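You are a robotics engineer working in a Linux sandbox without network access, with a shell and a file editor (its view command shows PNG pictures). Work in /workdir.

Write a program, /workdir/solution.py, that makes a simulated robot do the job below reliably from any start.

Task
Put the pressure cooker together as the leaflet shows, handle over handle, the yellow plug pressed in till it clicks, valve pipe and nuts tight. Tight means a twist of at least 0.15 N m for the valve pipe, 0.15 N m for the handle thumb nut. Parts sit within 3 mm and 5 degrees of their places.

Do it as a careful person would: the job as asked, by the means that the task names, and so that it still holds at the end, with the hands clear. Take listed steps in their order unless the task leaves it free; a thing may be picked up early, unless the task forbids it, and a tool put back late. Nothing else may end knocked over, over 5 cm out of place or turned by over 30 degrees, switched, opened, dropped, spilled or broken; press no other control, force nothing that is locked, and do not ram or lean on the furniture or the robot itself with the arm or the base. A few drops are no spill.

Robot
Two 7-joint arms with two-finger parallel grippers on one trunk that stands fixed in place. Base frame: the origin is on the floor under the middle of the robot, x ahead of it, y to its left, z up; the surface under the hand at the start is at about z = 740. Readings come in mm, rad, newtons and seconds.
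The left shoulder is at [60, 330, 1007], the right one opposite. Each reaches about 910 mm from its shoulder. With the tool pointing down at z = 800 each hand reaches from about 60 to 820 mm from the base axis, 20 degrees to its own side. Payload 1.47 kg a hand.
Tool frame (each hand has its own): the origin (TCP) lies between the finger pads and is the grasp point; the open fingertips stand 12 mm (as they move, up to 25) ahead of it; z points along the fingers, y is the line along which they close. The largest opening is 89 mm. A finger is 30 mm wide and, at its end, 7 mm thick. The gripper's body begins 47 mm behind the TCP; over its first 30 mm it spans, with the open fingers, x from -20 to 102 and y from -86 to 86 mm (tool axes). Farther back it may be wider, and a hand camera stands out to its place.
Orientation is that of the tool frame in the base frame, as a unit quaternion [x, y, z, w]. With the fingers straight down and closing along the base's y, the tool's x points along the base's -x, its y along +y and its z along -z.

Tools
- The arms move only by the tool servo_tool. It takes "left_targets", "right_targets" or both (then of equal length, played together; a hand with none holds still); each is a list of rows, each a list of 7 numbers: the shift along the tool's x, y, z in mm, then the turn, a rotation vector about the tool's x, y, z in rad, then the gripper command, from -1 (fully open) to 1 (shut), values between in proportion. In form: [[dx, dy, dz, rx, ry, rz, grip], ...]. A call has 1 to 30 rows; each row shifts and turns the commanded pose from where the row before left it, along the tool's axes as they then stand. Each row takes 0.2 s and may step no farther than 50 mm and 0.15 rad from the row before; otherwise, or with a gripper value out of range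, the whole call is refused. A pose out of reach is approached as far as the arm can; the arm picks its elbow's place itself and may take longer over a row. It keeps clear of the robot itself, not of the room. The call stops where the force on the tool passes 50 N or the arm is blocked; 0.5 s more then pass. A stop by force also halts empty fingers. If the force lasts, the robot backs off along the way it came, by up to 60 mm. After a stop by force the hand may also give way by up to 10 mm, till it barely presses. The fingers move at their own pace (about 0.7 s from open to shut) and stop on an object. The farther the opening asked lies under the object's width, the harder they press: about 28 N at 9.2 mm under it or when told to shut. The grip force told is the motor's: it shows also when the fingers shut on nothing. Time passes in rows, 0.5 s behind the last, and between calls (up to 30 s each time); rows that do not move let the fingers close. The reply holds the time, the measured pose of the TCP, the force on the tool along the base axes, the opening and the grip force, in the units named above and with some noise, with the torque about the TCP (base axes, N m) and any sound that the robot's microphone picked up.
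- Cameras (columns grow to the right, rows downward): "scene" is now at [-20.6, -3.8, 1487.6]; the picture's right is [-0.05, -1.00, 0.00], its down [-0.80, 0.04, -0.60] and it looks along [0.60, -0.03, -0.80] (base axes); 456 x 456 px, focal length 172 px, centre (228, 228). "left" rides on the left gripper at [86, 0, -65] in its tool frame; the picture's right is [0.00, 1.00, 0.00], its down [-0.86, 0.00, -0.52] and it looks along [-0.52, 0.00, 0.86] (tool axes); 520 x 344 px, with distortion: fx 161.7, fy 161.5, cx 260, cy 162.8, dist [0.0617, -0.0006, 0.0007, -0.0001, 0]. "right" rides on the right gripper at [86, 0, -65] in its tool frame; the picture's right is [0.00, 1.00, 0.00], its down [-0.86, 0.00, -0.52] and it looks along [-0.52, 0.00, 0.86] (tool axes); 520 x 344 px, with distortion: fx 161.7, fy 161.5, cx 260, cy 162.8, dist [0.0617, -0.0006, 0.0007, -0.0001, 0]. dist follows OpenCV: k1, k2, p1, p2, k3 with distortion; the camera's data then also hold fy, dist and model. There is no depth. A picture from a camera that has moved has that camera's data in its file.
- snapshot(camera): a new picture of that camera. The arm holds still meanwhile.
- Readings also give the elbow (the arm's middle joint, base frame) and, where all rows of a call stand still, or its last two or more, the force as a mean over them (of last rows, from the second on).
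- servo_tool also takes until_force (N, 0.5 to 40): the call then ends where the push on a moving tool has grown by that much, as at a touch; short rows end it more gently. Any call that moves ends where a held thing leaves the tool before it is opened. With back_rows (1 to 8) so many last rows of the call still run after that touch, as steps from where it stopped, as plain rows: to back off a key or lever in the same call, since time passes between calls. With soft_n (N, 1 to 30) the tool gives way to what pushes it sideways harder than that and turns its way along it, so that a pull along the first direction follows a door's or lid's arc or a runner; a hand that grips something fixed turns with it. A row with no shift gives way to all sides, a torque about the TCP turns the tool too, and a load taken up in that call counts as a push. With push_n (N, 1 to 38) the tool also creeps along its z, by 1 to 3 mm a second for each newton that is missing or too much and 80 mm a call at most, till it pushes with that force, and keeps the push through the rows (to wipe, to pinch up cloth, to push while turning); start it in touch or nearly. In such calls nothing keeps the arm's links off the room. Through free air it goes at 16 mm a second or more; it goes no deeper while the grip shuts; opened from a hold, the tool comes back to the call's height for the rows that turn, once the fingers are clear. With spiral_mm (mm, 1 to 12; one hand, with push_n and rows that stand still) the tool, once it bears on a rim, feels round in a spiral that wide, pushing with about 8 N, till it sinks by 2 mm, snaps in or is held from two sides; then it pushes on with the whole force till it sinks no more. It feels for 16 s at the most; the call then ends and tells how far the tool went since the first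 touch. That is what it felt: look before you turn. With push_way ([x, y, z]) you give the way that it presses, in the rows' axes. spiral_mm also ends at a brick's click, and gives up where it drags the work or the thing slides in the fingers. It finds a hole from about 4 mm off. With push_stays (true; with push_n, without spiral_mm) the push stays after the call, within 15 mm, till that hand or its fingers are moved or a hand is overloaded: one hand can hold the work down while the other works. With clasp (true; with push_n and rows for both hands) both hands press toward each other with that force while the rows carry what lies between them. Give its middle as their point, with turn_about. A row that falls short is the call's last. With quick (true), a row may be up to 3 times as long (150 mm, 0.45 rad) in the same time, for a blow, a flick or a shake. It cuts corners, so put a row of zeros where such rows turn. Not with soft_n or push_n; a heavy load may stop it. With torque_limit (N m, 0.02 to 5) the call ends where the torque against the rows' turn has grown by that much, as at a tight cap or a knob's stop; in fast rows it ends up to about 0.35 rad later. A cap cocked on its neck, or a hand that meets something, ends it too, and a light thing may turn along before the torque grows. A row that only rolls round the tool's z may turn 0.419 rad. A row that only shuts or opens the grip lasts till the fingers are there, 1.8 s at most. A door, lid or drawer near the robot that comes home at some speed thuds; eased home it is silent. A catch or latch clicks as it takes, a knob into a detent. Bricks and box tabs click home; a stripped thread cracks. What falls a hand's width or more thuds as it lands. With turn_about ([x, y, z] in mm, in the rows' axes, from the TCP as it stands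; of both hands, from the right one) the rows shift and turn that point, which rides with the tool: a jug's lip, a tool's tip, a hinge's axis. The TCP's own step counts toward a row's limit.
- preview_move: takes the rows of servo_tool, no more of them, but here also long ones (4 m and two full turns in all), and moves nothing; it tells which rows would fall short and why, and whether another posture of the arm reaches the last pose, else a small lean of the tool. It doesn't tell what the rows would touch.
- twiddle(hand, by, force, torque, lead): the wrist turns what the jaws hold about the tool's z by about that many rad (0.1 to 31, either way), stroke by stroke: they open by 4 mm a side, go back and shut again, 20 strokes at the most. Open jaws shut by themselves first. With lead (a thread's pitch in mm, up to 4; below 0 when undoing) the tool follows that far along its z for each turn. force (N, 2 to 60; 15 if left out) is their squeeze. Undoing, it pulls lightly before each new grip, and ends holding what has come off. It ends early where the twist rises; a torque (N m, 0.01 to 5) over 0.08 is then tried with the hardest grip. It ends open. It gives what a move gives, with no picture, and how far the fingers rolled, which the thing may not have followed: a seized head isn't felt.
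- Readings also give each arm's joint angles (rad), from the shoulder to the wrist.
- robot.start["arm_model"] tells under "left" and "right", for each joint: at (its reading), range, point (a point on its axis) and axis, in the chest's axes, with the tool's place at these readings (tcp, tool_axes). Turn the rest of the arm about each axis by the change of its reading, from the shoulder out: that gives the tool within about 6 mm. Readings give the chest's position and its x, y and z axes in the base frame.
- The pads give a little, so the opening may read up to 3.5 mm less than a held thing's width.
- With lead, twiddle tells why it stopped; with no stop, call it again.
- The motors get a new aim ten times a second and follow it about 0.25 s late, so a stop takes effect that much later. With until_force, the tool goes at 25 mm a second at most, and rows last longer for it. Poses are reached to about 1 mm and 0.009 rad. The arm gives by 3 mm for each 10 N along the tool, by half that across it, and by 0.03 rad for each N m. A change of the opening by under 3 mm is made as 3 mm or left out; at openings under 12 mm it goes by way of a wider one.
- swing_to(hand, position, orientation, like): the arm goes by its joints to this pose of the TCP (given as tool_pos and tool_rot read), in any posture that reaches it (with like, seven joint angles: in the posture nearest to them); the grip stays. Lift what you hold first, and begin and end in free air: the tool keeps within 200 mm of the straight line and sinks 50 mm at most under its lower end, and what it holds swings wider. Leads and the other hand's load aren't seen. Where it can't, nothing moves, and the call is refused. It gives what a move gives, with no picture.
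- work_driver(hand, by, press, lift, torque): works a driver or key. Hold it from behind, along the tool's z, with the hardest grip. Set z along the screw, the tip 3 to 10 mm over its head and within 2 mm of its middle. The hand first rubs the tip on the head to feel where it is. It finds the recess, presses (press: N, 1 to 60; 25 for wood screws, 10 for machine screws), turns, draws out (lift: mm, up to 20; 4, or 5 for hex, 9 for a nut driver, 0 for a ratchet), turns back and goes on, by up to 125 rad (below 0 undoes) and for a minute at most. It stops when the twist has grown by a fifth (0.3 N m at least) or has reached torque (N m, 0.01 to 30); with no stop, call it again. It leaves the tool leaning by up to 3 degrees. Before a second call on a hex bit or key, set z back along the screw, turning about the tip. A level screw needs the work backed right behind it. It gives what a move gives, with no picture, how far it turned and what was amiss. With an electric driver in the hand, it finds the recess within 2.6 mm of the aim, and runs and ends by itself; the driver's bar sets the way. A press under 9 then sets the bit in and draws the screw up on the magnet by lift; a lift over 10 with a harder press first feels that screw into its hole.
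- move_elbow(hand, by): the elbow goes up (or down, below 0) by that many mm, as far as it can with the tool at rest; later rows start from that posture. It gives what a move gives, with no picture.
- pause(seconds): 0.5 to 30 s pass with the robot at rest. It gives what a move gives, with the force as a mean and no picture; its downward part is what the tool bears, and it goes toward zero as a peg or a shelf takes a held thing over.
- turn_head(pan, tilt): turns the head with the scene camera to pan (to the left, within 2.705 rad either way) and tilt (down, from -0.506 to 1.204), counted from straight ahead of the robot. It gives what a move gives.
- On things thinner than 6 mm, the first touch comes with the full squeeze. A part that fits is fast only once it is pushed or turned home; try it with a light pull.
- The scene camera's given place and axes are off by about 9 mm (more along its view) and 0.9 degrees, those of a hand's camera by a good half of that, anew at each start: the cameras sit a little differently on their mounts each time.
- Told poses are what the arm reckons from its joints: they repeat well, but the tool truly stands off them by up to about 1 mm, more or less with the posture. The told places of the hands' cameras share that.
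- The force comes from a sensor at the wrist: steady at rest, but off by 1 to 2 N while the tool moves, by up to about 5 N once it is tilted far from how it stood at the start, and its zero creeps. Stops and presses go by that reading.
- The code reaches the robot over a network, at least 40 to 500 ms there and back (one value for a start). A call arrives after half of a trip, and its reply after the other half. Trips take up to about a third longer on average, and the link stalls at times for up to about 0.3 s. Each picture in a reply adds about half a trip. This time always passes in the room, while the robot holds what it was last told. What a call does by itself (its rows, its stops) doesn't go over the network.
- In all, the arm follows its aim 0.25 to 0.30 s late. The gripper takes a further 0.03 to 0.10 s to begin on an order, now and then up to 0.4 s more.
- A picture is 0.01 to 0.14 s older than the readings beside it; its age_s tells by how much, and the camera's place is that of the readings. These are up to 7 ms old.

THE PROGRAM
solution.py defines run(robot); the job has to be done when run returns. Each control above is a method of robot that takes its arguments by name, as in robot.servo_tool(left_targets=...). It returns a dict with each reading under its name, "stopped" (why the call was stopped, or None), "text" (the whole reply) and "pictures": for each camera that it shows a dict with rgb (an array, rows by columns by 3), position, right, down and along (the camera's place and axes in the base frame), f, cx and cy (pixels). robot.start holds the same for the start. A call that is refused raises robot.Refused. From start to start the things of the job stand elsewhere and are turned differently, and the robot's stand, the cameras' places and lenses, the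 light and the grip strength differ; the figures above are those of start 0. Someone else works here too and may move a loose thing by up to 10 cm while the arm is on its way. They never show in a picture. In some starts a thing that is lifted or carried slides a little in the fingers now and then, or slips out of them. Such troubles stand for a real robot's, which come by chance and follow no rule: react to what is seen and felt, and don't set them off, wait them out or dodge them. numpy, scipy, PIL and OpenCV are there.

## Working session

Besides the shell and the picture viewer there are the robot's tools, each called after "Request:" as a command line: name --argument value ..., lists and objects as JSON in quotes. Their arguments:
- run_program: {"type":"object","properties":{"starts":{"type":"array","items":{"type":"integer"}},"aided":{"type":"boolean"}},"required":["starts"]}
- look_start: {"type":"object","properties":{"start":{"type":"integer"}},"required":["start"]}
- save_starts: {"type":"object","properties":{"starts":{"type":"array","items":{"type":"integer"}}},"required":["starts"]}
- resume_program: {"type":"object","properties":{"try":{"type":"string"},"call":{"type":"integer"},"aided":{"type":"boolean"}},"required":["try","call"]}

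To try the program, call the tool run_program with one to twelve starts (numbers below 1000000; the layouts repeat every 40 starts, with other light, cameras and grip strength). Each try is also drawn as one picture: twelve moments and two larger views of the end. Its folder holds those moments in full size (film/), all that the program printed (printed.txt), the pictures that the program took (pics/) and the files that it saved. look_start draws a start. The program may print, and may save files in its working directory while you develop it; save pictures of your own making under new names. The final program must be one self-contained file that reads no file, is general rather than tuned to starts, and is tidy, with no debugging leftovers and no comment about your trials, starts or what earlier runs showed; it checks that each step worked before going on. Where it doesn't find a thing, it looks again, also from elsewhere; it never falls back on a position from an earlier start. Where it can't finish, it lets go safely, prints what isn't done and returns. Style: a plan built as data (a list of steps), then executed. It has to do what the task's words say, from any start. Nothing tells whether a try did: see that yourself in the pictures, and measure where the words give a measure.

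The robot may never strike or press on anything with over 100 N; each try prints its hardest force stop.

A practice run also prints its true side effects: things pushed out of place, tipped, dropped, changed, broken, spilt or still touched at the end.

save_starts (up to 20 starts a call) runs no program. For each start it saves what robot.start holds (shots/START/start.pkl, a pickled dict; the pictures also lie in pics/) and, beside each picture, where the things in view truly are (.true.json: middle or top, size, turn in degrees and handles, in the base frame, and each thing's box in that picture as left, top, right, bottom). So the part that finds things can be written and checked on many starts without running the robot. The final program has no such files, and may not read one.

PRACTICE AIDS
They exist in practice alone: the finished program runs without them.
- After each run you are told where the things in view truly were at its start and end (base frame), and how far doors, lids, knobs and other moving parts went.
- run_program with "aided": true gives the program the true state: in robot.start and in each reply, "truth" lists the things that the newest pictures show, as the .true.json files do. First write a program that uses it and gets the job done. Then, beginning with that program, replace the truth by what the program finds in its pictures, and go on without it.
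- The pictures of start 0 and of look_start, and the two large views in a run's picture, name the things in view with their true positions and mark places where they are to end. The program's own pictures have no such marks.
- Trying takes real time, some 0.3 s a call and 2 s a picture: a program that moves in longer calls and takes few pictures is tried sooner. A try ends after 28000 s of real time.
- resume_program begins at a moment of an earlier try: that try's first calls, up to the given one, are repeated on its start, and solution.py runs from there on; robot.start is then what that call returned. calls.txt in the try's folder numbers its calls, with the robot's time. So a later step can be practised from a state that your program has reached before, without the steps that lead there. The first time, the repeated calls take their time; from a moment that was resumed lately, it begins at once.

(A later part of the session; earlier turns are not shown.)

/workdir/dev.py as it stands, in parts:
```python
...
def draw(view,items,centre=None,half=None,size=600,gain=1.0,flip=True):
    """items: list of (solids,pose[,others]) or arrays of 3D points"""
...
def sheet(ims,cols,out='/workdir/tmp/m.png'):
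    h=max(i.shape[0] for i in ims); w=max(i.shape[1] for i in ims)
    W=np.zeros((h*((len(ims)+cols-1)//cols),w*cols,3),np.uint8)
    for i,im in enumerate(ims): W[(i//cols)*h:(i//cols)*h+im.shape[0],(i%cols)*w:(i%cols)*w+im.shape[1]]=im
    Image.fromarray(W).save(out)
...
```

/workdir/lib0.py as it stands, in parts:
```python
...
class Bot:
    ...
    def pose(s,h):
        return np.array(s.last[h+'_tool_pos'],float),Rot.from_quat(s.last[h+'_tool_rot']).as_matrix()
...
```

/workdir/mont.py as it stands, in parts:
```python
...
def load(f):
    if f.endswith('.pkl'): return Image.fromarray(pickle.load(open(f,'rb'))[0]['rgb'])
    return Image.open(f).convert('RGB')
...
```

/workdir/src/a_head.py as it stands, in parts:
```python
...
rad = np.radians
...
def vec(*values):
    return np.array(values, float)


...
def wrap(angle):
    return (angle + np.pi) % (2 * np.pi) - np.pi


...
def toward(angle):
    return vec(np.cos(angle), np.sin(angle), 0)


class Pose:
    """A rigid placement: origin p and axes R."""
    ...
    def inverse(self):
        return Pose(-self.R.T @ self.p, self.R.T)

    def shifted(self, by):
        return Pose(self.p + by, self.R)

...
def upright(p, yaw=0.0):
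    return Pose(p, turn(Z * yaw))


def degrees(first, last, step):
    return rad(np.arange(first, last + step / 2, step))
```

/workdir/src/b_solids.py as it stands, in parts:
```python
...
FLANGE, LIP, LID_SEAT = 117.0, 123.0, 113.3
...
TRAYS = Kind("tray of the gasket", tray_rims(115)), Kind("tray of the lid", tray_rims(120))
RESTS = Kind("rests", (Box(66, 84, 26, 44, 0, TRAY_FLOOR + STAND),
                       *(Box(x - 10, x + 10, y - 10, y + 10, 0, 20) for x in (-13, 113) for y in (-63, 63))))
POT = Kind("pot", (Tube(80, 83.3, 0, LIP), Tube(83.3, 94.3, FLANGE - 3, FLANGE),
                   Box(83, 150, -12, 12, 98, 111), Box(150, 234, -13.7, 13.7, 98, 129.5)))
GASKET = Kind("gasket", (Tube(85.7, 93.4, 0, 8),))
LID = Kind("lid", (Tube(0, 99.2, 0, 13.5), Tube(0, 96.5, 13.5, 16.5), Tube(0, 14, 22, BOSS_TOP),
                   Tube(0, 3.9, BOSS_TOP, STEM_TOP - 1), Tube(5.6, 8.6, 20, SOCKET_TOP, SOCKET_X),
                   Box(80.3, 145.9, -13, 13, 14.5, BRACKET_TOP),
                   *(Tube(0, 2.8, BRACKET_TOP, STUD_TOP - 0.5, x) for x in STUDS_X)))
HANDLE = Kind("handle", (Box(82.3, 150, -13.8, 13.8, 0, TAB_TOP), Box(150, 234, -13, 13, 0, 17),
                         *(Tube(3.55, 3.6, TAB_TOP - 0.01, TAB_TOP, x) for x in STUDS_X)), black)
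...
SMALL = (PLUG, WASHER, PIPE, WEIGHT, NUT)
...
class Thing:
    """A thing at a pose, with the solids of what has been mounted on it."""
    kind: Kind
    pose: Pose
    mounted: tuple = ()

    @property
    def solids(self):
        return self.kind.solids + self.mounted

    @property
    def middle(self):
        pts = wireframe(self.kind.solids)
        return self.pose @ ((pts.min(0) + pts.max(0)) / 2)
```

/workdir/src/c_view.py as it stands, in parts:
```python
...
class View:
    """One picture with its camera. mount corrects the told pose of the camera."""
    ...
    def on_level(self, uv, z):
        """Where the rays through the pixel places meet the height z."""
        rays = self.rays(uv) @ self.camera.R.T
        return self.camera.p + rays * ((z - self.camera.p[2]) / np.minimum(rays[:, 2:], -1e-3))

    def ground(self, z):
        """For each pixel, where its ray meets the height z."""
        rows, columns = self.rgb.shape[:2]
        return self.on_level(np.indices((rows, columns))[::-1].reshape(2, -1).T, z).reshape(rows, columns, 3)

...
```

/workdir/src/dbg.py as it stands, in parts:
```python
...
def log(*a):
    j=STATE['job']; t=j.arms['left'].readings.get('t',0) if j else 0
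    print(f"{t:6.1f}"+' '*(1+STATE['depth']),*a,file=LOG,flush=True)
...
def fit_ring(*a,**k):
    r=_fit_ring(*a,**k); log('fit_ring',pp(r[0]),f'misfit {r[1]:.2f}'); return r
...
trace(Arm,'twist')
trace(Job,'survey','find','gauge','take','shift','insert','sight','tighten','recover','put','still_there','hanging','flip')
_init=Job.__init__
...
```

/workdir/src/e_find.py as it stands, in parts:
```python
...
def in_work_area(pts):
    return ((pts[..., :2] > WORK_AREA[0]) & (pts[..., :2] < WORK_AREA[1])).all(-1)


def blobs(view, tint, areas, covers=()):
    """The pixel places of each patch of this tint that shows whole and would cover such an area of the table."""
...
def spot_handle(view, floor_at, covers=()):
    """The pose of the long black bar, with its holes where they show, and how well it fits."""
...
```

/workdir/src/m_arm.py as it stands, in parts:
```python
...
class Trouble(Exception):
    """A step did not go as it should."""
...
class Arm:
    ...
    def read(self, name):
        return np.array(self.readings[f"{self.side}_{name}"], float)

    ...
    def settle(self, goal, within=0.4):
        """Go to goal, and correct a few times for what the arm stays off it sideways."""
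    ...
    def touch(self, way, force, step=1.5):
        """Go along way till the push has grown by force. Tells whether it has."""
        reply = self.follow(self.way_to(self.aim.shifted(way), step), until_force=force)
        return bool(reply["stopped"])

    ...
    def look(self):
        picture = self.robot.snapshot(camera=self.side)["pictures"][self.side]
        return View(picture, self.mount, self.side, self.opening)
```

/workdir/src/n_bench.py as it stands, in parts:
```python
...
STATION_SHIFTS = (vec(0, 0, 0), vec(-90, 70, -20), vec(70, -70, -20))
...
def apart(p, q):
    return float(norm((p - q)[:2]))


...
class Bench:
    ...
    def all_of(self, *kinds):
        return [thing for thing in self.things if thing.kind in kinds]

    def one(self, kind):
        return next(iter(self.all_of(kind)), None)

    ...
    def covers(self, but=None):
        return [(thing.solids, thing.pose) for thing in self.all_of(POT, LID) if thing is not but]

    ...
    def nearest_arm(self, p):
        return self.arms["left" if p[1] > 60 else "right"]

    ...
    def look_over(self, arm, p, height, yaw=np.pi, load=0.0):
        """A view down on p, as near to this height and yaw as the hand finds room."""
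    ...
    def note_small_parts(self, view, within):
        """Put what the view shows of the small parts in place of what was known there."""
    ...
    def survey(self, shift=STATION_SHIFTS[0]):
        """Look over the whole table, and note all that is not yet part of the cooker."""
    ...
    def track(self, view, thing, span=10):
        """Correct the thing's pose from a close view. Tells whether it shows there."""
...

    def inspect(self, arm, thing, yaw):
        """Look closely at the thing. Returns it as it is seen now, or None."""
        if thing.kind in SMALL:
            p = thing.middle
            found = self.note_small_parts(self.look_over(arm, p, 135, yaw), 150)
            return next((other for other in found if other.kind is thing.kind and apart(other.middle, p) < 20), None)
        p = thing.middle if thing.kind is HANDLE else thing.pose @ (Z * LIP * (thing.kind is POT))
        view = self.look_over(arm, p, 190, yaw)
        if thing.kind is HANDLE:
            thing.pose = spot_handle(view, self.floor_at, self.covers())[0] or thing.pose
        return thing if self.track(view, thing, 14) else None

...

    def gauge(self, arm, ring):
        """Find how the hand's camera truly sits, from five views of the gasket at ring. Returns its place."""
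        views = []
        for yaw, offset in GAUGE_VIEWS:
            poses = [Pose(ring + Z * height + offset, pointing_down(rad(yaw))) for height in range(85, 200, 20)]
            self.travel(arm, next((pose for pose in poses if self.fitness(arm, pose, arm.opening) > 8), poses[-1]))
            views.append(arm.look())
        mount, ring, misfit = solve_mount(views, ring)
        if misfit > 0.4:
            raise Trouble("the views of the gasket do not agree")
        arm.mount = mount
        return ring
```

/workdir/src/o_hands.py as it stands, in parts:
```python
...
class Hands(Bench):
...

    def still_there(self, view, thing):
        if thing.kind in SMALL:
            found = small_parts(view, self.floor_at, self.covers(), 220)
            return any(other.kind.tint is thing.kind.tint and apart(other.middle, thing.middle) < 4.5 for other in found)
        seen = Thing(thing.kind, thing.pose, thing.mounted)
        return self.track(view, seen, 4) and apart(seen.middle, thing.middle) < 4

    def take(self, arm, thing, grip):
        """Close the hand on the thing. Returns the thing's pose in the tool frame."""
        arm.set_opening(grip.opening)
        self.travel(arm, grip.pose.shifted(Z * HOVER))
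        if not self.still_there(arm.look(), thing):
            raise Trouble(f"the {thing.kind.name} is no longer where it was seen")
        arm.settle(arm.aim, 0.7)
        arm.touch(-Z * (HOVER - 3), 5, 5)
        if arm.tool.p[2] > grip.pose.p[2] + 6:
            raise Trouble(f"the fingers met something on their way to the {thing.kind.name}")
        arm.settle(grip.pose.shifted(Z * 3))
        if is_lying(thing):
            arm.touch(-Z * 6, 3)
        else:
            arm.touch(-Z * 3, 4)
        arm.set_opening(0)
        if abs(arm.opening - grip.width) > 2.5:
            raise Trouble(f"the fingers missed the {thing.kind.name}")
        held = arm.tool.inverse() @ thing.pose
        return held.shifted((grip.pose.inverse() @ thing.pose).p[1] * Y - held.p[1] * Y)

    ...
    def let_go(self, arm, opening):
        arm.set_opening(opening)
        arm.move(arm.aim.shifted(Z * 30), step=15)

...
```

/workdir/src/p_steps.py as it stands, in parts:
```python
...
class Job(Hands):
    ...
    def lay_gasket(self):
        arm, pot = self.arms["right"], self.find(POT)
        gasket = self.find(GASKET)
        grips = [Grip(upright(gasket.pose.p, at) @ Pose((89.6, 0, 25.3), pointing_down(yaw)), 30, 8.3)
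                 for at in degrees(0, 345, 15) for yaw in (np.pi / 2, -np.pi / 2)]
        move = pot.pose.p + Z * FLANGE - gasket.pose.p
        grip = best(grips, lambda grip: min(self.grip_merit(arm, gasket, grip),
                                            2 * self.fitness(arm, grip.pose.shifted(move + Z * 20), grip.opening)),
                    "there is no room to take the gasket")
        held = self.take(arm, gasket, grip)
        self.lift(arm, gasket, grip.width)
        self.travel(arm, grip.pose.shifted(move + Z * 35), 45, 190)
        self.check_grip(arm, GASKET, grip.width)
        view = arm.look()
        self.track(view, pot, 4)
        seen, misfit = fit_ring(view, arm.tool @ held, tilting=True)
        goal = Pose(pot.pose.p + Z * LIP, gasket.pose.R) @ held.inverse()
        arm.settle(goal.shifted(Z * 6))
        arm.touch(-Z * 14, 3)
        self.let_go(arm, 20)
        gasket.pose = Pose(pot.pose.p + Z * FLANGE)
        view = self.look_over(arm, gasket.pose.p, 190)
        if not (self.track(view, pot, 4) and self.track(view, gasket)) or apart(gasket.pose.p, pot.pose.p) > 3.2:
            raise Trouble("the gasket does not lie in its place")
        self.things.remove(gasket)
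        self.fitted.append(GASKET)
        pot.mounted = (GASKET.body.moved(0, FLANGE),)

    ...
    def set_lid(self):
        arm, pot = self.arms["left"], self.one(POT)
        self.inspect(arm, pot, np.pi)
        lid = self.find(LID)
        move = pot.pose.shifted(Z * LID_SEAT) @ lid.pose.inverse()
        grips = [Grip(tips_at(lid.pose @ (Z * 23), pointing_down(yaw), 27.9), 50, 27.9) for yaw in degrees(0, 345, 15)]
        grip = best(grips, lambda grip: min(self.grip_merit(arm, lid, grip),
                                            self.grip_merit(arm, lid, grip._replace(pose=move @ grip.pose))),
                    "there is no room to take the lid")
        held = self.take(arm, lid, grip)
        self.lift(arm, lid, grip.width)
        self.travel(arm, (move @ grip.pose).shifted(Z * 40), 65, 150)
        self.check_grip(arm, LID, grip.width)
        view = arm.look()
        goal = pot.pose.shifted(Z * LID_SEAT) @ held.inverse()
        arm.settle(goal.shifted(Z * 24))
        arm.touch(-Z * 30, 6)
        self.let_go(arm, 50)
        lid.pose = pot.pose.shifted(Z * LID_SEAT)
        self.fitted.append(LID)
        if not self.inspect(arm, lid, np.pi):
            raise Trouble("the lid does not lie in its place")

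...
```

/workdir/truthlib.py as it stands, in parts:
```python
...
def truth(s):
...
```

```bash
cd /workdir && head -48 runs/026_start3/log.txt | cut -c1-260; echo; sed -n '22,95p' runs/026_start4/log.txt | cut -c1-220
```

```text
   0.0  ===== find the things
   0.0  > survey [0. 0. 0.]
   5.7   . left {} [ 560.5  329.6 1028.3] F [-0.1 -0.2  0. ] Tz 0.01 w 88.9  
   5.7   look #1 left [560.5, 329.6, 1028.3] y0.2 t160 w 88.9 | 
  11.9   . right {} [ 560.4 -320.5 1029. ] F [ 0.1  0.4 -0.6] Tz 0.0 w 88.9  
  11.9   look #2 right [560.4, -320.5, 1029.0] y0.1 t160 w 88.9 | 
  14.3   . left {} [ 399.2  450.6 1019. ] F [ 0.3 -0.3 -0.4] Tz 0.0 w 88.9  
  17.2   . right {} [ 580.8    0.  1058.2] F [-0.2  0.4 -0.6] Tz 0.0 w 88.9  
  17.2   look #3 right [580.8, 0.0, 1058.2] y0.1 t160 w 88.9 | 
  17.2   > put pot [739.0, -20.0, 740.0] y-160.0 t0
  17.2   > put lid [678.0, 327.0, 744.0] y166.0 t0
  17.2   > put gasket [662.0, -334.0, 752.0] y0.0 t0
  17.2   fit [612.8, -333.6, 740.0] y-1.3 t0 share 0.79
  17.2   > put tray of the gasket [612.8, -333.6, 740.0] y-1.3 t0
  17.2   fit [628.6, 340.1, 740.0] y-14.0 t0 share 0.63
  17.2   > put tray of the lid [628.6, 340.1, 740.0] y-14.0 t0
  17.2   > put rests [612.8, -333.6, 740.0] y-1.3 t0
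  17.2   > put handle [548.1, 523.9, 744.0] y-104.7 t0
  17.2   small 
  17.2   small washer[685.3, -300.6, 753.5]t0 nut[479.6, -273.2, 754.8]t90
  17.2   small plug[681.0, -369.9, 753.8]t0 plug[511.2, -334.1, 753.8]t0 washer[686.9, -299.6, 753.5]t0 weight[621.7, -334.9, 756.0]t0 nut[521.3, -405.0, 754.8]t90 nut[480.2, -272.7, 754.8]t90
  17.2  > gauge right [ 662. -334.  752.]
  25.2   look #4 right [621.6, -334.4, 836.6] y-70.0 t180 w 88.9 | gasket[665,-335,756]y-90t0 washer[690,-300,753]y-90t0 weight[625,-335,757]y-90t0 plug[515,-335,754]y-90t0 pipe[685,-370,759]y-90t0 nut[484,-273,752]y-23t0 nut[525,-405,752]y-32t0
  30.4   look #5 right [621.8, -334.0, 836.8] y69.8 t180 w 88.9 | gasket[665,-335,756]y-90t0 washer[690,-300,753]y-90t0 weight[625,-335,757]y-90t0 plug[515,-335,754]y-90t0 pipe[685,-370,759]y-90t0 nut[484,-273,752]y-23t0 nut[525,-405,752]y-32t0
  33.8   look #6 right [541.7, -263.4, 847.1] y0.1 t180 w 88.9 | gasket[665,-335,756]y-90t0 weight[625,-335,757]y-90t0 plug[515,-335,754]y-90t0 nut[484,-273,752]y-23t0 nut[525,-405,752]y-32t0
  36.4   look #7 right [541.7, -404.4, 847.0] y0.2 t180 w 88.9 | gasket[665,-335,756]y-90t0 weight[625,-335,757]y-90t0 plug[515,-335,754]y-90t0 pipe[685,-370,759]y-90t0 nut[484,-273,752]y-23t0 nut[525,-405,752]y-32t0
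  38.6   look #8 right [562.4, -333.5, 927.2] y0.2 t180 w 88.9 | weight[625,-335,757]y-90t0 plug[515,-335,754]y-90t0
  38.6  < gauge [ 664.6 -335.5  752. ]
  38.6  ===== stand the pot within reach
  38.6  > find pot
  42.0   look #9 right [620.1, -20.6, 957.2] y-0.2 t155 w 88.9 | pot[678,-44,805]y-160t0
  42.0   fit [743.3, -20.3, 740.0] y-159.9 t0 share 0.70
  42.0  < find pot [743.3, -20.3, 740.0] y-159.9 t0
  42.0  > take left pot [743.3, -20.3, 740.0] y-159.9 t0 ([569.6, -83.9, 868.0] y20.1 t180, 60, 27.50)
  44.1   . left {} [ 399.6  450.5 1019.5] F [0.  0.1 0.2] Tz 0.0 w 60.1  
  48.1   . right {} [ 400.9 -449.3 1019.3] F [ 0.3  0.1 -0.2] Tz -0.01 w 88.9  
  52.1   . left {} [569.9 -83.7 899.3] F [-0.2 -0.2  0.3] Tz 0.0 w 60.1  
  52.1   look #10 left [569.9, -83.7, 899.3] y20.1 t180 w 60.1 | pot[678,-44,805]y-160t0
  52.1   > still_there #10 pot [743.3, -20.3, 740.0] y-159.9 t0
  52.1    fit [743.6, -24.5, 740.0] y-158.7 t0 share 0.56
  52.1   < still_there False
  52.1  ! take Trouble('the pot is no longer where it was seen')
  52.1  !!!!! stand the pot within reach Trouble('the pot is no longer where it was seen')
  52.1  > recover
  54.2  ===== stand the pot within reach
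  54.2  > find pot
  62.9   . right {} [623.9 -22.4 957.1] F [ 0.2  0.5 -0.7] Tz -0.02 w 88.9  
  62.9   look #11 right [623.9, -22.4, 957.1] y-0.1 t155 w 88.9 | pot[678,-44,805]y-160t0

  16.4  > gauge right [ 722. -286.  752.]
  24.0   look #4 right [680.9, -285.2, 836.7] y-70.0 t180 w 88.7 | gasket[715,-285,756]y-90t0 washer[740,-250,753]y-90t0 weight[594,-250,757]y93t0 plug[547,-292,752]y-101t90 pipe[735,-320,759]y-90t0 nut[571,-382,752]y124
  29.1   look #5 right [681.3, -285.6, 836.8] y70.0 t180 w 88.7 | gasket[715,-285,756]y-90t0 washer[740,-250,753]y-90t0 weight[594,-250,757]y93t0 plug[547,-292,752]y-101t90 pipe[735,-320,759]y-90t0 nut[571,-382,752]y124t
  32.3   look #6 right [601.4, -215.6, 847.2] y0.1 t180 w 88.7 | gasket[715,-285,756]y-90t0 weight[594,-250,757]y93t0 plug[547,-292,752]y-101t90 nut[521,-184,752]y171t0
  34.5   look #7 right [601.9, -355.9, 846.9] y-0.1 t180 w 88.7 | gasket[715,-285,756]y-90t0 weight[594,-250,757]y93t0 plug[547,-292,752]y-101t90 pipe[735,-320,759]y-90t0 nut[571,-382,752]y124t0
  36.5   look #8 right [621.6, -285.6, 927.0] y-0.1 t180 w 88.7 | weight[594,-250,757]y93t0
  36.5  < gauge [ 716.  -285.9  752. ]
  36.5  ===== stand the pot within reach
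  36.5  > find pot
  39.7   look #9 right [588.1, 109.0, 956.8] y0.0 t155 w 88.7 | 
  39.7   fit [701.9, 106.4, 740.0] y-82.6 t0 share 0.62
  39.7  < find pot [701.9, 106.4, 740.0] y-82.6 t0
  39.7  > take left pot [701.9, 106.4, 740.0] y-82.6 t0 ([668.8, 186.9, 867.0] y22.4 t180, 50, 14.30)
  41.5   . left {} [ 399.8  450.2 1020.2] F [0.  0.  0.1] Tz 0.01 w 50.0  
  46.1   . right {} [ 401.4 -449.9 1020.5] F [0.  0.1 0.1] Tz 0.0 w 88.7  
  49.1   . left {} [669.8 187.  899.6] F [-0.2  0.   0.1] Tz 0.01 w 50.0  
  49.1   look #10 left [669.8, 187.0, 899.6] y22.3 t180 w 50.0 | pot[711,38,805]y-83t0
  49.1   > still_there #10 pot [701.9, 106.4, 740.0] y-82.6 t0
  49.1    fit [699.5, 103.3, 740.0] y-78.6 t0 share 0.46
  49.1   < still_there True
  53.1   . left {'until_force': 5} [669.2 186.3 870. ] F [ 0.  -0.1  0.3] Tz 0.0 w 50.0  
  58.9   . left {'until_force': 4} [669.  187.5 866.9] F [-0.3  0.2  0.4] Tz 0.02 w 50.0  
  60.2   . left {} [669.2 187.6 867. ] F [ 0.5  0.3 -0.3] Tz 0.05 w 14.4  
  60.2  < take [-1.2, 87.0, 126.6] y105.5 t180
  69.1  . left {} [643.1  21.3 866.7] F [0.3 0.3 0.2] Tz 0.0 w 50.0  
  70.2  > find pot
  78.6   . right {} [493.   -2.1 987.7] F [ 0.2  0.  -0.2] Tz 0.01 w 88.7  
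  78.6   look #11 right [493.0, -2.1, 987.7] y0.0 t180 w 88.7 | pot[489,-1,805]y179t0
  78.6   fit [559.9, -2.5, 740.0] y179.3 t0 share 0.73
  78.6  < find pot [559.9, -2.5, 740.0] y179.3 t0
  78.6  ===== lay the gasket on the pot
  78.6  > find pot
  80.4   look #12 right [493.1, -4.2, 987.5] y0.0 t180 w 88.7 | pot[489,-1,805]y179t0
  80.4   fit [560.2, -2.6, 740.0] y179.3 t0 share 0.64
  80.4  < find pot [560.2, -2.6, 740.0] y179.3 t0
  80.4  > find gasket
  84.4   look #13 right [648.2, -286.8, 876.9] y0.1 t180 w 88.7 | gasket[715,-285,756]y-90t0 washer[740,-250,753]y-90t0 weight[594,-250,757]y93t0 plug[547,-292,752]y-101t90 pipe[735,-320,759]y-90t0 nut[571,-382,752]y124t
  84.4   fit_ring [715.8, -286.1, 752.0] y0.0 t0 misfit 0.22
  84.4  < find gasket [715.8, -286.1, 752.0] y0.0 t0
  84.4  > take right gasket [715.8, -286.1, 752.0] y0.0 t0 ([626.2, -286.1, 777.3] y90.0 t180, 30, 8.30)
  86.1   . right {} [ 648.3 -286.9  876.8] F [0.2 0.  0. ] Tz 0.01 w 30.1  
  89.6   look #14 right [626.2, -285.8, 810.4] y89.8 t180 w 30.1 | gasket[715,-285,756]y-90t0 washer[740,-250,753]y-90t0 weight[594,-250,757]y93t0 plug[547,-292,752]y-101t90 pipe[735,-320,759]y-90t0 nut[521,-184,752]y171
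  89.6   > still_there #14 gasket [715.8, -286.1, 752.0] y0.0 t0
  89.6    fit_ring [715.9, -285.7, 752.0] y0.0 t0 misfit 0.13
  89.6   < still_there True
  93.5   . right {'until_force': 5} [ 626.  -286.3  780.7] F [0.2 0.2 0. ] Tz 0.01 w 30.1  
  95.5   . right {'until_force': 4} [ 626.1 -286.2  777.5] F [ 0.3 -0.2 -0.1] Tz 0.01 w 30.1  
  96.8   . right {} [ 626.1 -286.1  777.6] F [0.2 0.4 0. ] Tz 0.02 w 8.8  
  96.8  < take [0.2, 89.6, 25.6] y89.8 t180
 101.4  look #15 right [469.4, -2.6, 916.3] y90.4 t180 w 8.8 | pot[489,-1,805]y179t0 gasket[558,-1,895]y-90t0
 101.4  fit [560.8, -1.7, 740.0] y178.8 t0 share 0.46
 101.4  fit_ring [558.9, -1.8, 890.2] y0.6 t1 misfit 0.05
 106.5  . right {'until_force': 3} [471.4  -1.4 888.4] F [0.2 0.  0.1] Tz 0.0 w 8.8 stopped in row 7 (right hand): the force on the tool changed by as muc 
 107.5  . right {} [471.4  -1.4 888.4] F [ 0.   0.1 -0.2] Tz 0.0 w 20.0  
 112.2  look #16 right [493.7, -2.8, 981.1] y0.2 t180 w 20.0 | pot[489,-1,805]y179t0 gasket[559,-1,861]y-90t0
 112.2  fit [563.8, -3.6, 740.0] y179.0 t0 share 0.68
 112.2  fit_ring [560.4, -1.9, 857.0] y0.0 t0 misfit 0.16
 112.2  !!!!! lay the gasket on the pot Trouble('the gasket does not lie in its place')
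 112.2  > recover
 112.2  ===== lay the gasket on the pot
 112.2  > find pot
 113.8   look #17 right [497.0, -5.0, 986.9] y-0.2 t180 w 20.0 | pot[489,-1,805]y179t0 gasket[559,-1,861]y-90t0
 113.8   fit [559.7, -2.7, 740.0] y166.6 t0 share 0.50
 113.8  < find pot [559.7, -2.7, 740.0] y166.6 t0
 113.8  > find gasket
 115.8   look #18 right [493.2, -3.0, 981.4] y-0.2 t180 w 20.0 | pot[489,-1,805]y179t0 gasket[559,-1,861]y-90t0
 115.8   fit_ring [560.5, -1.7, 857.0] y0.0 t0 misfit 0.15
 115.8  < find gasket [560.5, -1.7, 857.0] y0.0 t0
 115.8  > take right gasket [560.5, -1.7, 857.0] y0.0 t0 ([650.1, -1.7, 882.3] y90.0 t180, 30, 8.30)
 117.3   . right {} [493.5  -2.9 981.5] F [ 0.1  0.2 -0.1] Tz 0.01 w 30.1  
 120.8   look #19 right [649.8, -1.1, 913.4] y90.2 t180 w 30.1 | gasket[559,-1,861]y-90t0
 120.8   > still_there #19 gasket [560.5, -1.7, 857.0] y0.0 t0
 120.8    fit_ring [560.3, -1.5, 857.0] y0.0 t0 misfit 0.23
 120.8   < still_there True
```

```bash
cd /workdir && cat >> dev.py <<'E'
KINDS={k.name:k for k in (*TRAYS,RESTS,POT,GASKET,LID,HANDLE,*SMALL)}
def vw(run,s,n):
    p,t=pickle.load(open(f'/workdir/runs/{run:03d}_start{s}/v{n:03d}.pkl','rb'))
    v=View(p,p['mount'],p['side'],p['opening']); v.p=p; v.truth=t or []; v.arm_tool=Pose(*p['tool'])
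    v.things=[Thing(KINDS[n],Pose(q,R),tuple((Tube if len(s)==5 else Box)(*s) for s in m)) for n,q,R,m in p['things']]
    return v
FULL={'pot':'small pressure cooker pot','gasket':'lid gasket','lid':'small pressure cooker lid','washer':'valve washer','weight':'valve weight','handle':'lid handle','plug':'safety plug','valve pipe':'valve pipe','nut':'handle thumb nut'}
def tr(v,kind): return [t for t in v.truth if t['name']==FULL[kind.name]]
def tpose(v,kind):
    t=tr(v,kind)
    if not t: return None
    t=t[0]; a=rad(t['yaw']); off={'pot':(70.5,65),'lid':(23.5,23.5),'handle':(158,9),'gasket':(0,4)}[kind.name]
    return upright(vec(*t['centre'])-off[0]*toward(a)-Z*off[1],a)
def pp(P): return f"{P.p.round(1).tolist()} y{np.degrees(P.yaw):.1f} t{np.degrees(P.tilt):.0f}"
E
cat > tmp/t2.py <<'E'
exec(open('/workdir/dev.py').read())
ims=[]
for s,n in ((3,9),(3,10),(4,12),(4,16)):
    v=vw(26,s,n); P=tpose(v,POT); ims.append(draw(v,[(POT.solids,P)],size=640,half=150,centre=P@vec(50,0,120)))
sheet(ims,2)
E
python3 tmp/t2.py
```

```text
(no output)
```

View /workdir/tmp/m.png

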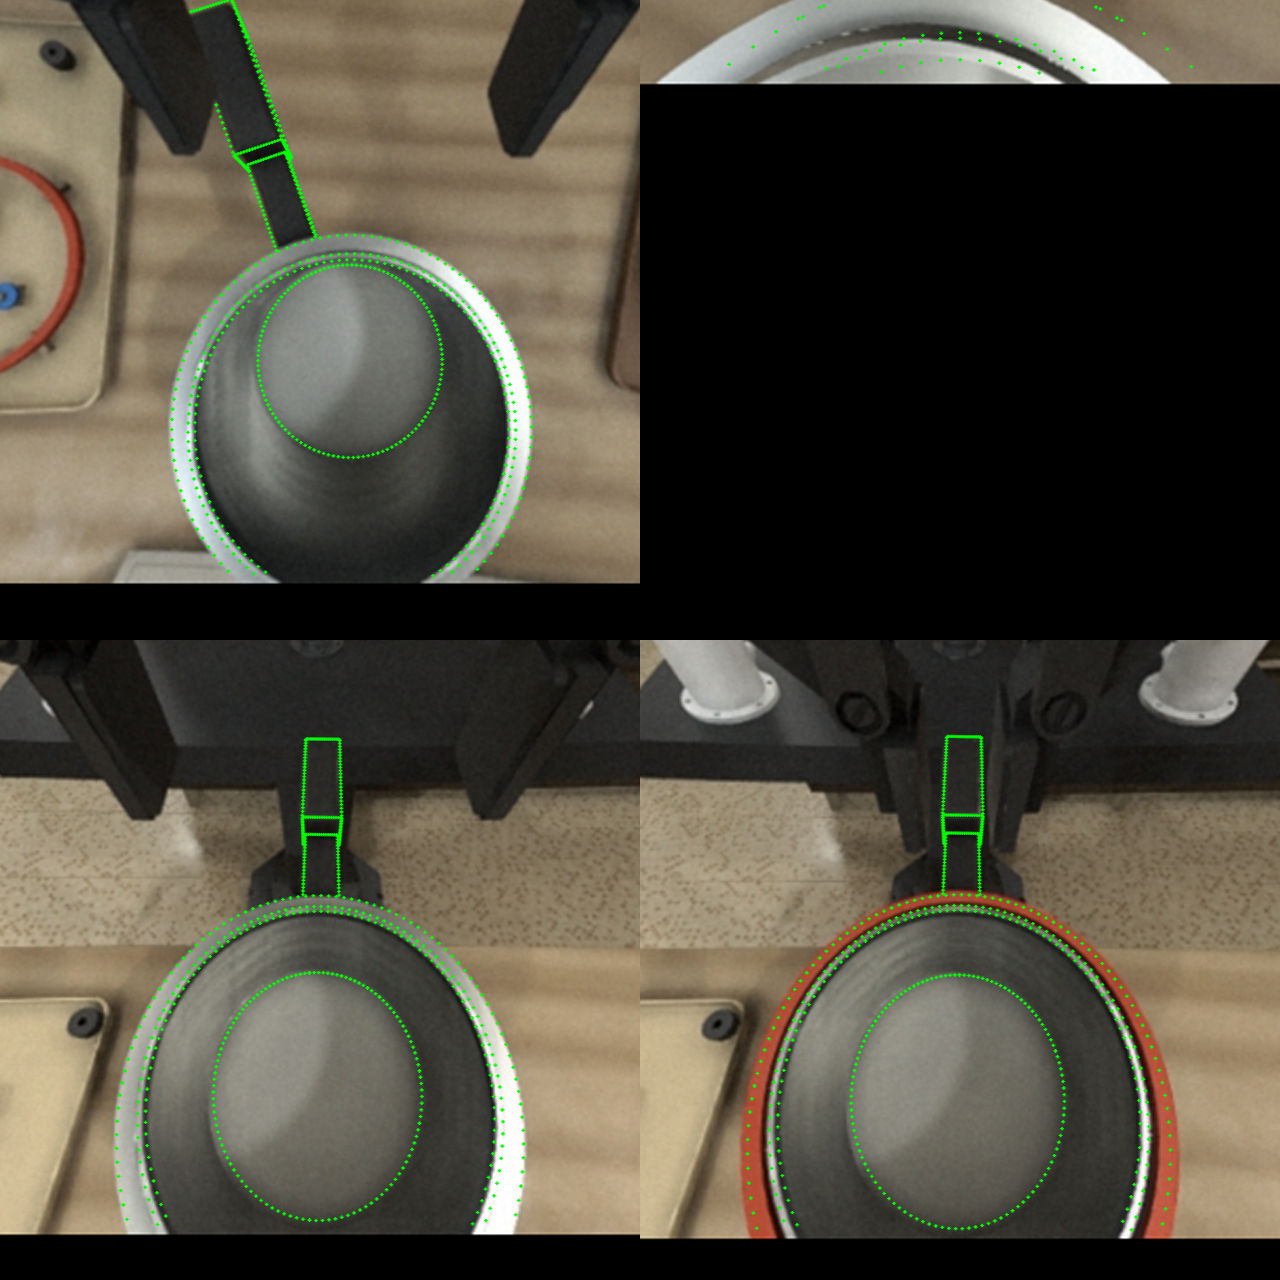

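```bash
cd /workdir && python3 - <<'E'
p='/workdir/src/b_solids.py'; s=open(p).read()
s=s.replace('''    mounted: tuple = ()

    @property
    def solids''','''    mounted: tuple = ()
    inspected: bool = False

    @property
    def solids''')
open(p,'w').write(s)
p='/workdir/src/n_bench.py'; s=open(p).read()
old=s[s.index('    def inspect('):s.index('    def gauge(')]
new='''    def inspect(self, arm, thing):
        """Look closely at the thing. Returns it as it is seen now, or None."""
        if thing.kind in SMALL:
            p = thing.middle
            thing.inspected = True
            found = self.note_small_parts(self.look_over(arm, p, 135), 150)
            thing = min(found, key=lambda other: apart(other.middle, p), default=None)
            if thing is None or apart(thing.middle, p) > 20:
                return None
            thing.inspected = True
            return thing
        if thing.kind is POT and abs(wrap(thing.pose.yaw)) > 2.3:
            # From the side, so that the black handle does not stand before the robot's black stand.
            yaw = np.copysign(np.pi / 2, arm.shoulder[1])
            view = self.look_over(arm, thing.pose @ vec(100, 0, LIP) - 45 * toward(yaw), 200, yaw)
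        else:
            view = self.look_over(arm, thing.middle if thing.kind is HANDLE else thing.pose @ (Z * LIP * (thing.kind is POT)), 190)
        if thing.kind is HANDLE:
            thing.pose = spot_handle(view, self.floor_at, self.covers())[0] or thing.pose
        return thing if self.track(view, thing, 14) else None

    def find(self, kind):
        """A thing of this kind, freshly seen from near. Where it is not found, the table is looked over anew."""
        for shift in (*STATION_SHIFTS, None):
            for _ in range(5 if kind in SMALL else 1):
                alike = [thing for thing in self.all_of(*SMALL) if thing.kind.tint is kind.tint and not thing.inspected]
                thing = self.one(kind) or next(iter(alike), None)
                thing = thing and self.inspect(self.nearest_arm(thing.middle), thing)
                if thing and thing.kind is kind:
                    return thing
            if shift is not None:
                self.survey(shift)
        raise Trouble(f"the {kind.name} was not found")

'''
s=s.replace(old,new)
open(p,'w').write(s)
p='/workdir/src/o_hands.py'; s=open(p).read()
s=s.replace('def still_there(self, view, thing):','def still_there(self, view, thing, within):').replace('thing.middle) < 4.5 for','thing.middle) < within for').replace('return self.track(view, seen, 4) and apart(seen.middle, thing.middle) < 4','return self.track(view, seen, 6) and apart(seen.middle, thing.middle) < within')
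s=s.replace('if not self.still_there(arm.look(), thing):','if not self.still_there(arm.look(), thing, max(4.5, 0.3 * (grip.opening - grip.width))):')
s=s.replace('''        arm.settle(arm.aim, 0.7)
''','').replace('arm.settle(grip.pose.shifted(Z * 3))','arm.settle(grip.pose.shifted(Z * 3), 0.4 if thing.kind in SMALL else 1.0)')
open(p,'w').write(s)
p='/workdir/src/p_steps.py'; s=open(p).read()
old=s[s.index('        view = arm.look()\n        self.track(view, pot, 4)'):s.index('        self.things.remove(gasket)')]
new='''        seen, misfit = fit_ring(arm.look(), arm.tool @ held, tilting=True)
        goal = Pose(pot.pose.p + Z * LIP, gasket.pose.R) @ held.inverse()
        arm.settle(goal.shifted(Z * 6))
        arm.touch(-Z * 14, 3)
        self.let_go(arm, 20)
        gasket.pose = Pose(pot.pose.p + Z * FLANGE)
        if not self.inspect(arm, gasket) or apart(gasket.pose.p, pot.pose.p) > 3.2:
            raise Trouble("the gasket does not lie in its place")
'''
s=s.replace(old,new)
s=s.replace('self.inspect(arm, pot, np.pi)','self.inspect(arm, pot)').replace('self.inspect(arm, lid, np.pi)','self.inspect(arm, lid)')
open(p,'w').write(s)
p='/workdir/src/dbg.py'; s=open(p).read()
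s=s.replace("'put','still_there'","'still_there'").replace("<190]","<120]")
open(p,'w').write(s)
E
cat > tmp/t3.py <<'E'
exec(open('/workdir/dev.py').read())
from truthlib import truth
for d in sorted(glob.glob('runs/025_start*')):
    s=int(d[-2:]); T=truth(s); o=[]
    for f in ('surveyM','calright0','near_plug','near_pipe'):
        try: v=view(f'{d}/{f}.pkl')
        except: continue
        for k in ('plug','pipe'):
            c=vec(*T[k][0]['centre'])
            for b in blobs(v,yellow,(110,1500)):
                if apart(v.on_level(b.mean(0)[None],755)[0],c)<15:
                    m=v.rgb[b[:,1],b[:,0]]; tab=np.median(v.rgb[in_work_area(v.ground(748))],0)
                    m=np.median(m,0); o.append(f"{k[1]} {m[1]/m[0]:.2f}/{m[1]/m[0]*tab[0]/tab[1]:.2f}/{m[0]/tab[0]:.2f}")
    print(s,' | '.join(sorted(o)))
E
python3 tmp/t3.py; ./build.sh tmp/x0.py
```

```text
41 i 0.74/0.85/0.98 | i 0.78/0.90/0.91 | i 0.79/0.91/0.98 | l 0.85/0.96/1.17 | l 0.89/1.03/1.20
42 i 0.71/0.85/1.01 | i 0.72/0.89/0.89 | i 0.76/0.91/1.14 | l 0.79/0.95/1.07 | l 0.80/0.95/1.20 | l 0.80/0.97/1.13
45 i 0.77/0.86/1.04 | i 0.78/0.87/0.83 | i 0.82/0.91/1.14 | l 0.86/0.94/1.11 | l 0.86/0.96/1.16 | l 0.87/0.97/1.07
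47 i 0.71/0.88/0.91 | l 0.76/0.94/1.23 | l 0.76/0.95/1.12 | l 0.77/0.94/1.15
48 i 0.68/0.85/0.89 | i 0.71/0.89/0.88 | i 0.74/0.92/1.24 | l 0.74/0.92/0.69 | l 0.78/0.95/1.25 | l 0.78/0.97/1.22
51 i 0.75/0.88/0.92 | l 0.79/0.93/1.01 | l 0.80/0.96/1.22 | l 0.81/0.94/1.20 | l 0.81/0.96/1.21
56 i 0.77/0.89/0.91 | i 0.79/0.90/1.11 | i 0.79/0.90/1.11 | l 0.85/0.94/1.24 | l 0.85/0.96/1.24
57 i 0.74/0.86/1.03 | i 0.77/0.90/0.83 | i 0.79/0.89/1.05 | l 0.83/0.94/1.07 | l 0.84/0.94/1.13 | l 0.84/0.98/1.10
70 i 0.78/0.89/1.01 | i 0.78/0.91/0.93 | i 0.79/0.89/0.99 | l 0.85/0.96/1.15 | l 0.87/0.99/1.27
73 i 0.70/0.83/0.73 | i 0.75/0.91/1.19 | l 0.82/0.94/1.32 | l 0.82/0.98/1.23 | l 0.84/1.01/1.24
74 i 0.74/0.89/0.95 | i 0.75/0.89/1.14 | i 0.76/0.89/1.09 | l 0.82/0.95/1.17 | l 0.82/0.96/1.15 | l 0.82/0.97/1.14
76 i 0.68/0.82/0.82 | i 0.80/0.95/1.22 | l 0.80/0.96/1.01 | l 0.81/0.95/1.23 | l 0.82/0.99/1.26
```

Request:
run_program --starts '[3,4]' --aided true

```text
start 3: the program ran to its end; ended at 549 s after 338 calls; force stops 0; side effects: none; picture: runs/027_start3/film.png
truly, at the start (base frame, mm): small pressure cooker pot middle [678.0, -44.0, 805.0], turned -160.0 degrees; lid gasket middle [665.0, -335.0, 756.0], turned -90.0 degrees; small pressure cooker lid middle [658.0, 340.0, 767.0], turned 166.0 degrees; valve washer middle [690.0, -300.0, 753.0], turned -90.0 degrees; valve weight middle [625.0, -335.0, 757.0], turned -90.0 degrees; lid handle middle [511.0, 377.0, 753.0], turned -104.0 degrees; safety plug middle [515.0, -335.0, 754.0], turned -90.0 degrees; valve pipe middle [685.0, -370.0, 759.0], turned -90.0 degrees; handle thumb nut middle [484.0, -273.0, 752.0], turned -23.0 degrees; handle thumb nut middle [525.0, -405.0, 752.0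], turned -32.0 degrees; beige tray middle [615.0, -335.0, 746.0], turned -90.0 degrees
truly, at the end (base frame, mm): small pressure cooker pot middle [452.0, -2.0, 805.0], turned -179.0 degrees; small pressure cooker lid middle [499.0, 8.0, 877.0], turned 162.0 degrees; valve weight middle [625.0, -335.0, 757.0], turned -90.0 degrees; lid handle middle [511.0, 377.0, 753.0], turned -104.0 degrees; safety plug middle [568.0, -15.0, 884.0], turned -104.0 degrees; valve pipe middle [521.0, 0.0, 907.0], turned -105.0 degrees; handle thumb nut middle [484.0, -273.0, 752.0], turned -23.0 degrees; handle thumb nut middle [525.0, -405.0, 752.0], turned -32.0 degrees; beige tray middle [615.0, -335.0, 746.0], turned -90.0 degrees; brown tray middle [632.0, 347.0, 746.0], turned -104.0 degrees; yellow t-shirt middle [711.0, -601.0, 762.0], its own corners (two of the hem, then the upper outer ends) [[661.0, -624.0, 743.0], [716.0, -595.0, 742.0], [744.0, -662.0, 741.0], [668.0, -486.0, 741.0]], the middle of its top edge [757.0, -565.0, 742.0], 22% lying open
put the weight on: the weight is no longer where it was seen
put the weight on: the weight is no longer where it was seen
put the weight on: the weight is no longer where it was seen
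put the weight on: the weight is no longer where it was seen
Not done: put the weight on; put the lid handle on; screw the inner thumb nut tight; screw the outer thumb nut tight; line the handles up; take the hands away

start 4: the program ran to its end; ended at 547 s after 348 calls; force stops 0; side effects: none; picture: runs/027_start4/film.png
truly, at the start (base frame, mm): small pressure cooker pot middle [711.0, 38.0, 805.0], turned -83.0 degrees; lid gasket middle [715.0, -285.0, 756.0], turned -90.0 degrees; small pressure cooker lid middle [713.0, 413.0, 767.0], turned -163.0 degrees; valve washer middle [740.0, -250.0, 753.0], turned -90.0 degrees; valve weight middle [594.0, -250.0, 757.0], turned 93.0 degrees; lid handle middle [568.0, 368.0, 753.0], turned -73.0 degrees; safety plug middle [547.0, -292.0, 752.0], turned -101.0 degrees; valve pipe middle [735.0, -320.0, 759.0], turned -90.0 degrees; handle thumb nut middle [521.0, -184.0, 752.0], turned 171.0 degrees; handle thumb nut middle [571.0, -382.0, 752.0], turned 124.0 degrees
truly, at the end (base frame, mm): small pressure cooker pot middle [494.0, -2.0, 805.0], turned -177.0 degrees; small pressure cooker lid middle [541.0, 4.0, 877.0], turned 175.0 degrees; valve weight middle [594.0, -250.0, 757.0], turned 93.0 degrees; lid handle middle [568.0, 368.0, 753.0], turned -73.0 degrees; safety plug middle [614.0, -3.0, 884.0], turned -119.0 degrees; valve pipe middle [564.0, 2.0, 907.0], turned -106.0 degrees; handle thumb nut middle [521.0, -184.0, 752.0], turned 171.0 degrees; handle thumb nut middle [571.0, -382.0, 752.0], turned 124.0 degrees; brown tray middle [687.0, 406.0, 746.0], turned -73.0 degrees; beige tray middle [665.0, -285.0, 746.0], turned -90.0 degrees
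stand the pot within reach: the pot is no longer where it was seen
put the weight on: the weight is no longer where it was seen
put the weight on: the weight is no longer where it was seen
put the weight on: the weight is no longer where it was seen
put the weight on: the weight is no longer where it was seen
Not done: put the weight on; put the lid handle on; screw the inner thumb nut tight; screw the outer thumb nut tight; line the handles up; take the hands away
```

```bash
cd /workdir && cat > lg.sh <<'E'
#!/bin/bash
# lg.sh run start from to [grep -v pattern]
sed -n "/$3/,/$4/p" /workdir/runs/$(printf %03d $1)_start$2/log.txt | grep -v "${5:-^$}" | sed -e 's/stopped in row \([0-9]*\) ([a-z]* hand): the \([a-z]*\).*\(HEARD.*\)/S\1 \2 \3/; s/stopped in row \([0-9]*\) ([a-z]* hand): the \([a-z]*\).*/S\1 \2/; s/  */ /g; s/, /,/g; s/{}//; s/until_force/uf/; s/torque_limit/tl/;'"s/'//g" | cut -c1-${W:-170}
E
chmod +x lg.sh; ./lg.sh 27 4 "press the plug" "put the washer" "> find\|still_there\|> sight"; ./lg.sh 27 3 "screw the valve" "put the weight" "> find\|still_there\|> sight\|> twist\|right {} \|look #"
```

```text
 177.7 ===== press the plug in
 184.9 . right  [ 671.7 -321. 821.3] F [ 0.3 -0.1 -0.1] Tz 0.01 w 20.0 
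 184.9 look #29 right [671.7,-321.0,821.3] y-0.1 t180 w 20.0 | washer[740,-250,753]y-90t0 pipe[735,-320,759]y-90t0
 184.9 small valve pipe[735.8,-320.9,758.6]t0 washer[741.1,-250.8,753.5]t0 nut[743.5,-257.0,762.8]t90
 188.6 look #30 right [485.0,-292.5,821.7] y0.0 t180 w 20.0 | plug[546,-292,752]y170t90
 188.6 small plug[546.7,-292.6,751.9]t90 nut[572.8,-385.0,754.8]t90 nut[521.5,-180.6,754.8]t90
 188.6 < find plug [544.2,-302.0,751.9] y75.0 t90
 188.6 > take right plug [544.2,-302.0,751.9] y75.0 t90 ([551.6,-274.5,770.8] y75.0 t172,31.80,15.80)
 190.8 . right  [ 485. -292.5 821.6] F [ 0.1 -0.1 -0.5] Tz 0.01 w 32.0 
 193.9 look #31 right [552.2,-274.6,803.0] y75.1 t172 w 32.0 | weight[594,-250,757]y93t0 plug[546,-292,752]y170t90 nut[521,-184,752]y171t0
 193.9 small plug[546.4,-292.5,751.9]t90 nut[518.9,-184.7,754.8]t90 nut[597.6,-257.4,752.0]t0
 197.0 . right {uf: 5} [ 552.3 -274.1 773.4] F [-0.1 0. -0.1] Tz 0.01 w 32.0 
 203.0 . right {uf: 3} [ 551.4 -275.1 771.3] F [ 0. -0.1 0. ] Tz 0.0 w 32.0 S4 force
 204.3 . right  [ 551.6 -275.1 771.7] F [ 0.6 -0.2 0.6] Tz 0.0 w 15.1 
 204.3 < take [-25.0,0.0,23.4] y0.9 t98
 209.5 look #32 right [543.4,4.3,950.5] y0.2 t180 w 15.1 | gasket[561,0,861]y-89t0 lid[537,0,877]y-178t0 plug[527,5,928]y125t82
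 209.5 fit [562.3,0.1,853.3] y-177.5 t0 share 0.69
 209.5 fit [562.6,0.1,853.3] y-177.5 t0 share 0.73
 209.5 < sight ([612.5,2.3,874.6] y-177.5 t0,#32)
 214.8 look #33 right [607.4,-17.0,923.9] y81.2 t98 w 15.7 | gasket[561,0,861]y-89t0 lid[537,0,877]y-178t0 plug[610,3,905]y-111t0
 214.8 > insert right [609.1,-17.2,902.5] y79.6 t98 seat plug
 221.7 . right {uf: 7} [608.8 -16.9 909.6] F [0.7 0.4 0. ] Tz 0.13 w 15.7 S6 force
 228.1 . right {uf: 7} [609.6 -17.1 910.3] F [ 0.7 0.6 -0.2] Tz 0.14 w 15.7 S6 force
 235.6 . right {uf: 7} [609. -16.9 909.8] F [ 0.5 0.1 -0.2] Tz 0.14 w 15.7 S7 force
 239.5 . right {uf: 7} [608.7 -16.4 909.6] F [ 0.6 0. -0.4] Tz 0.12 w 15.7 S7 force
 247.6 . right {uf: 7} [608.4 -16.9 904.6] F [0.9 0.3 0.5] Tz 0.12 w 15.7 S9 force
 248.8 . right  [608.3 -16.9 904.5] F [0.6 0.2 0. ] Tz 0.11 w 27.5 
 254.0 look #34 right [545.4,1.9,951.9] y-0.3 t180 w 27.5 | gasket[561,1,861]y-89t0 lid[537,0,877]y-178t0 plug[611,3,885]y-111t0
 254.0 fit [562.5,0.1,853.3] y-177.6 t0 share 0.75
 254.0 fit [562.5,0.2,853.3] y-177.6 t0 share 0.63
 254.0 < sight ([612.5,2.3,874.6] y-177.6 t0,#34)
 255.5 . right  [545.4 1.8 951.8] F [ 0.3 0. -0.3] Tz 0.01 w 0.0 
 260.9 . right {uf: 4} [612.6 2. 920.6] F [ 0.1 -0.1 0.4] Tz 0.01 w 0.0 S11 force
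 264.0 . right {push_n: 36} [614.6 3.5 919.6] F [-12. -7. 36.4] Tz -0.08 w 0.0 HEARD snap
 268.0 . right  [612.8 1.9 919.5] F [ 0.3 0. -0.5] Tz 0.0 w 40.0 
 269.1 ===== put the washer on
 291.9 ===== screw the valve pipe tight
 295.4 small valve pipe[684.4,-370.4,758.6]t0 weight[621.4,-333.5,757.9]t90
 295.4 < find valve pipe [684.4,-370.4,744.0] y0.0 t0
 295.4 > take right valve pipe [684.4,-370.4,744.0] y0.0 t0 ([684.4,-370.4,772.9] y-0.0 t180,37.80,21.80)
 300.4 small valve pipe[684.3,-370.7,758.6]t0
 303.3 . right {uf: 5} [ 684.9 -369.4 775.4] F [ 0. 0.3 -0.4] Tz -0.01 w 38.1 
 310.4 . right {uf: 4} [ 683.9 -371. 772.7] F [ 0.2 0.2 -0.5] Tz -0.01 w 38.1 
 311.7 < take [0.4,0.0,28.7] y0.1 t180
 316.9 fit [521.6,-1.7,853.3] y-179.0 t0 share 0.70
 316.9 fit [521.7,-1.3,853.3] y-179.0 t0 share 0.75
 316.9 < sight ([521.7,-1.3,891.9] y-179.0 t0,#39)
 319.1 > insert right [521.0,-1.1,920.6] y0.1 t180 seat valve pipe
 326.7 . right {uf: 3} [521.7 -1.2 925.7] F [ 0.1 0.1 -0.2] Tz -0.01 w 22.0 S7 force
 328.9 . right {push_n: 3} [521.6 -0.9 924.7] F [ 0.6 -0.1 1.6] Tz -0.07 w 21.6 
 335.8 fit [521.7,-0.4,853.3] y-168.8 t0 share 0.45
 335.8 fit [522.2,-0.8,853.3] y-168.8 t0 share 0.65
 335.8 < sight ([522.2,-0.8,891.9] y-168.8 t0,#41)
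 351.4 . right {tl: 0.08} [521.9 -0.6 925.6] F [ 0.2 0.2 -0.3] Tz -0.01 w 22.0 
 365.8 . right {tl: 0.08} [522.1 -0.7 925.6] F [ 0.2 0.2 -0.6] Tz -0.01 w 22.0 
 380.2 . right {tl: 0.08} [522.8 -1. 924.3] F [-0.1 -0.1 -0.5] Tz -0.03 w 22.0 
 398.2 . right {tl: 0.08} [521.7 -1.5 923.4] F [-0.4 -2.2 -0.5] Tz 0.02 w 22.0 
 411.6 . right {tl: 0.08} [522.8 -0.3 923.4] F [ 0.1 0.3 -0.5] Tz -0.01 w 22.0 
 427.1 . right {tl: 0.08} [522. -1.2 921.8] F [ 0.1 0.1 -0.5] Tz 0.02 w 22.0 
 435.5 . right {tl: 0.08} [522.2 -1. 921.3] F [ 0.2 -0.4 -0.2] Tz -0.12 w 21.6 S5 torque
 436.8 > tighten right seat valve pipe 8
 442.0 fit [521.2,0.1,853.3] y-166.7 t0 share 0.58
 442.0 fit [521.4,0.1,853.3] y-166.7 t0 share 0.76
 442.0 < sight ([521.4,0.1,891.9] y-166.7 t0,#42)
 454.6 < twist -0.00
 457.6 . right {push_n: 8} [521.7 0.8 919.9] F [-3.8 -2.6 8.4] Tz -0.02 w 21.6 
 458.6 . right {push_n: 8} [522.7 1.4 919.2] F [-0.4 -0.5 6.2] Tz 0.23 w 21.6 
 462.5 < twist 0.11
 463.5 . right {push_n: 8} [522.9 1.5 918.9] F [-1.1 -0.1 7. ] Tz 0.17 w 22.0 
 467.3 < twist 0.07
 468.3 . right {push_n: 8} [522.9 1.3 918.4] F [0.7 0.2 6.5] Tz 0.12 w 22.0 
 472.1 < twist 0.08
 473.1 . right {push_n: 8} [522.9 1.1 918.1] F [ 0.6 -0.3 6.8] Tz 0.12 w 22.0 
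 476.9 < twist 0.04
 478.1 . right {push_n: 8} [522.8 0.9 917.5] F [0.7 0.4 7.2] Tz 0.07 w 21.6 
 481.9 < twist -0.04
 482.9 . right {push_n: 8} [523. 0.9 917.2] F [0.9 0.3 7.1] Tz 0.2 w 21.6 
 486.7 < twist 0.10
 487.7 . right {push_n: 8} [523.3 1. 917.2] F [ 0.9 -0.1 7. ] Tz 0.19 w 21.6 
 491.5 < twist 0.08
 492.6 . right {push_n: 8} [523.5 1. 916.8] F [ 0.4 -1.7 6.8] Tz 0.19 w 22.0 
 496.3 < twist 0.07
 497.3 . right {push_n: 8} [523.7 0.8 916.2] F [ 1.2 -1. 6.5] Tz 0.19 w 22.0 
 501.2 < twist 0.06
 502.2 . right {push_n: 8} [523.9 0.8 915.8] F [ 0.1 -1.3 6.7] Tz 0.16 w 22.0 
 506.0 < twist 0.08
 507.0 . right {push_n: 8} [524.1 0.8 915.6] F [ 0.5 -0.9 6.2] Tz 0.1 w 21.6 
 510.8 < twist -0.01
 514.3 ===== put the weight on
```

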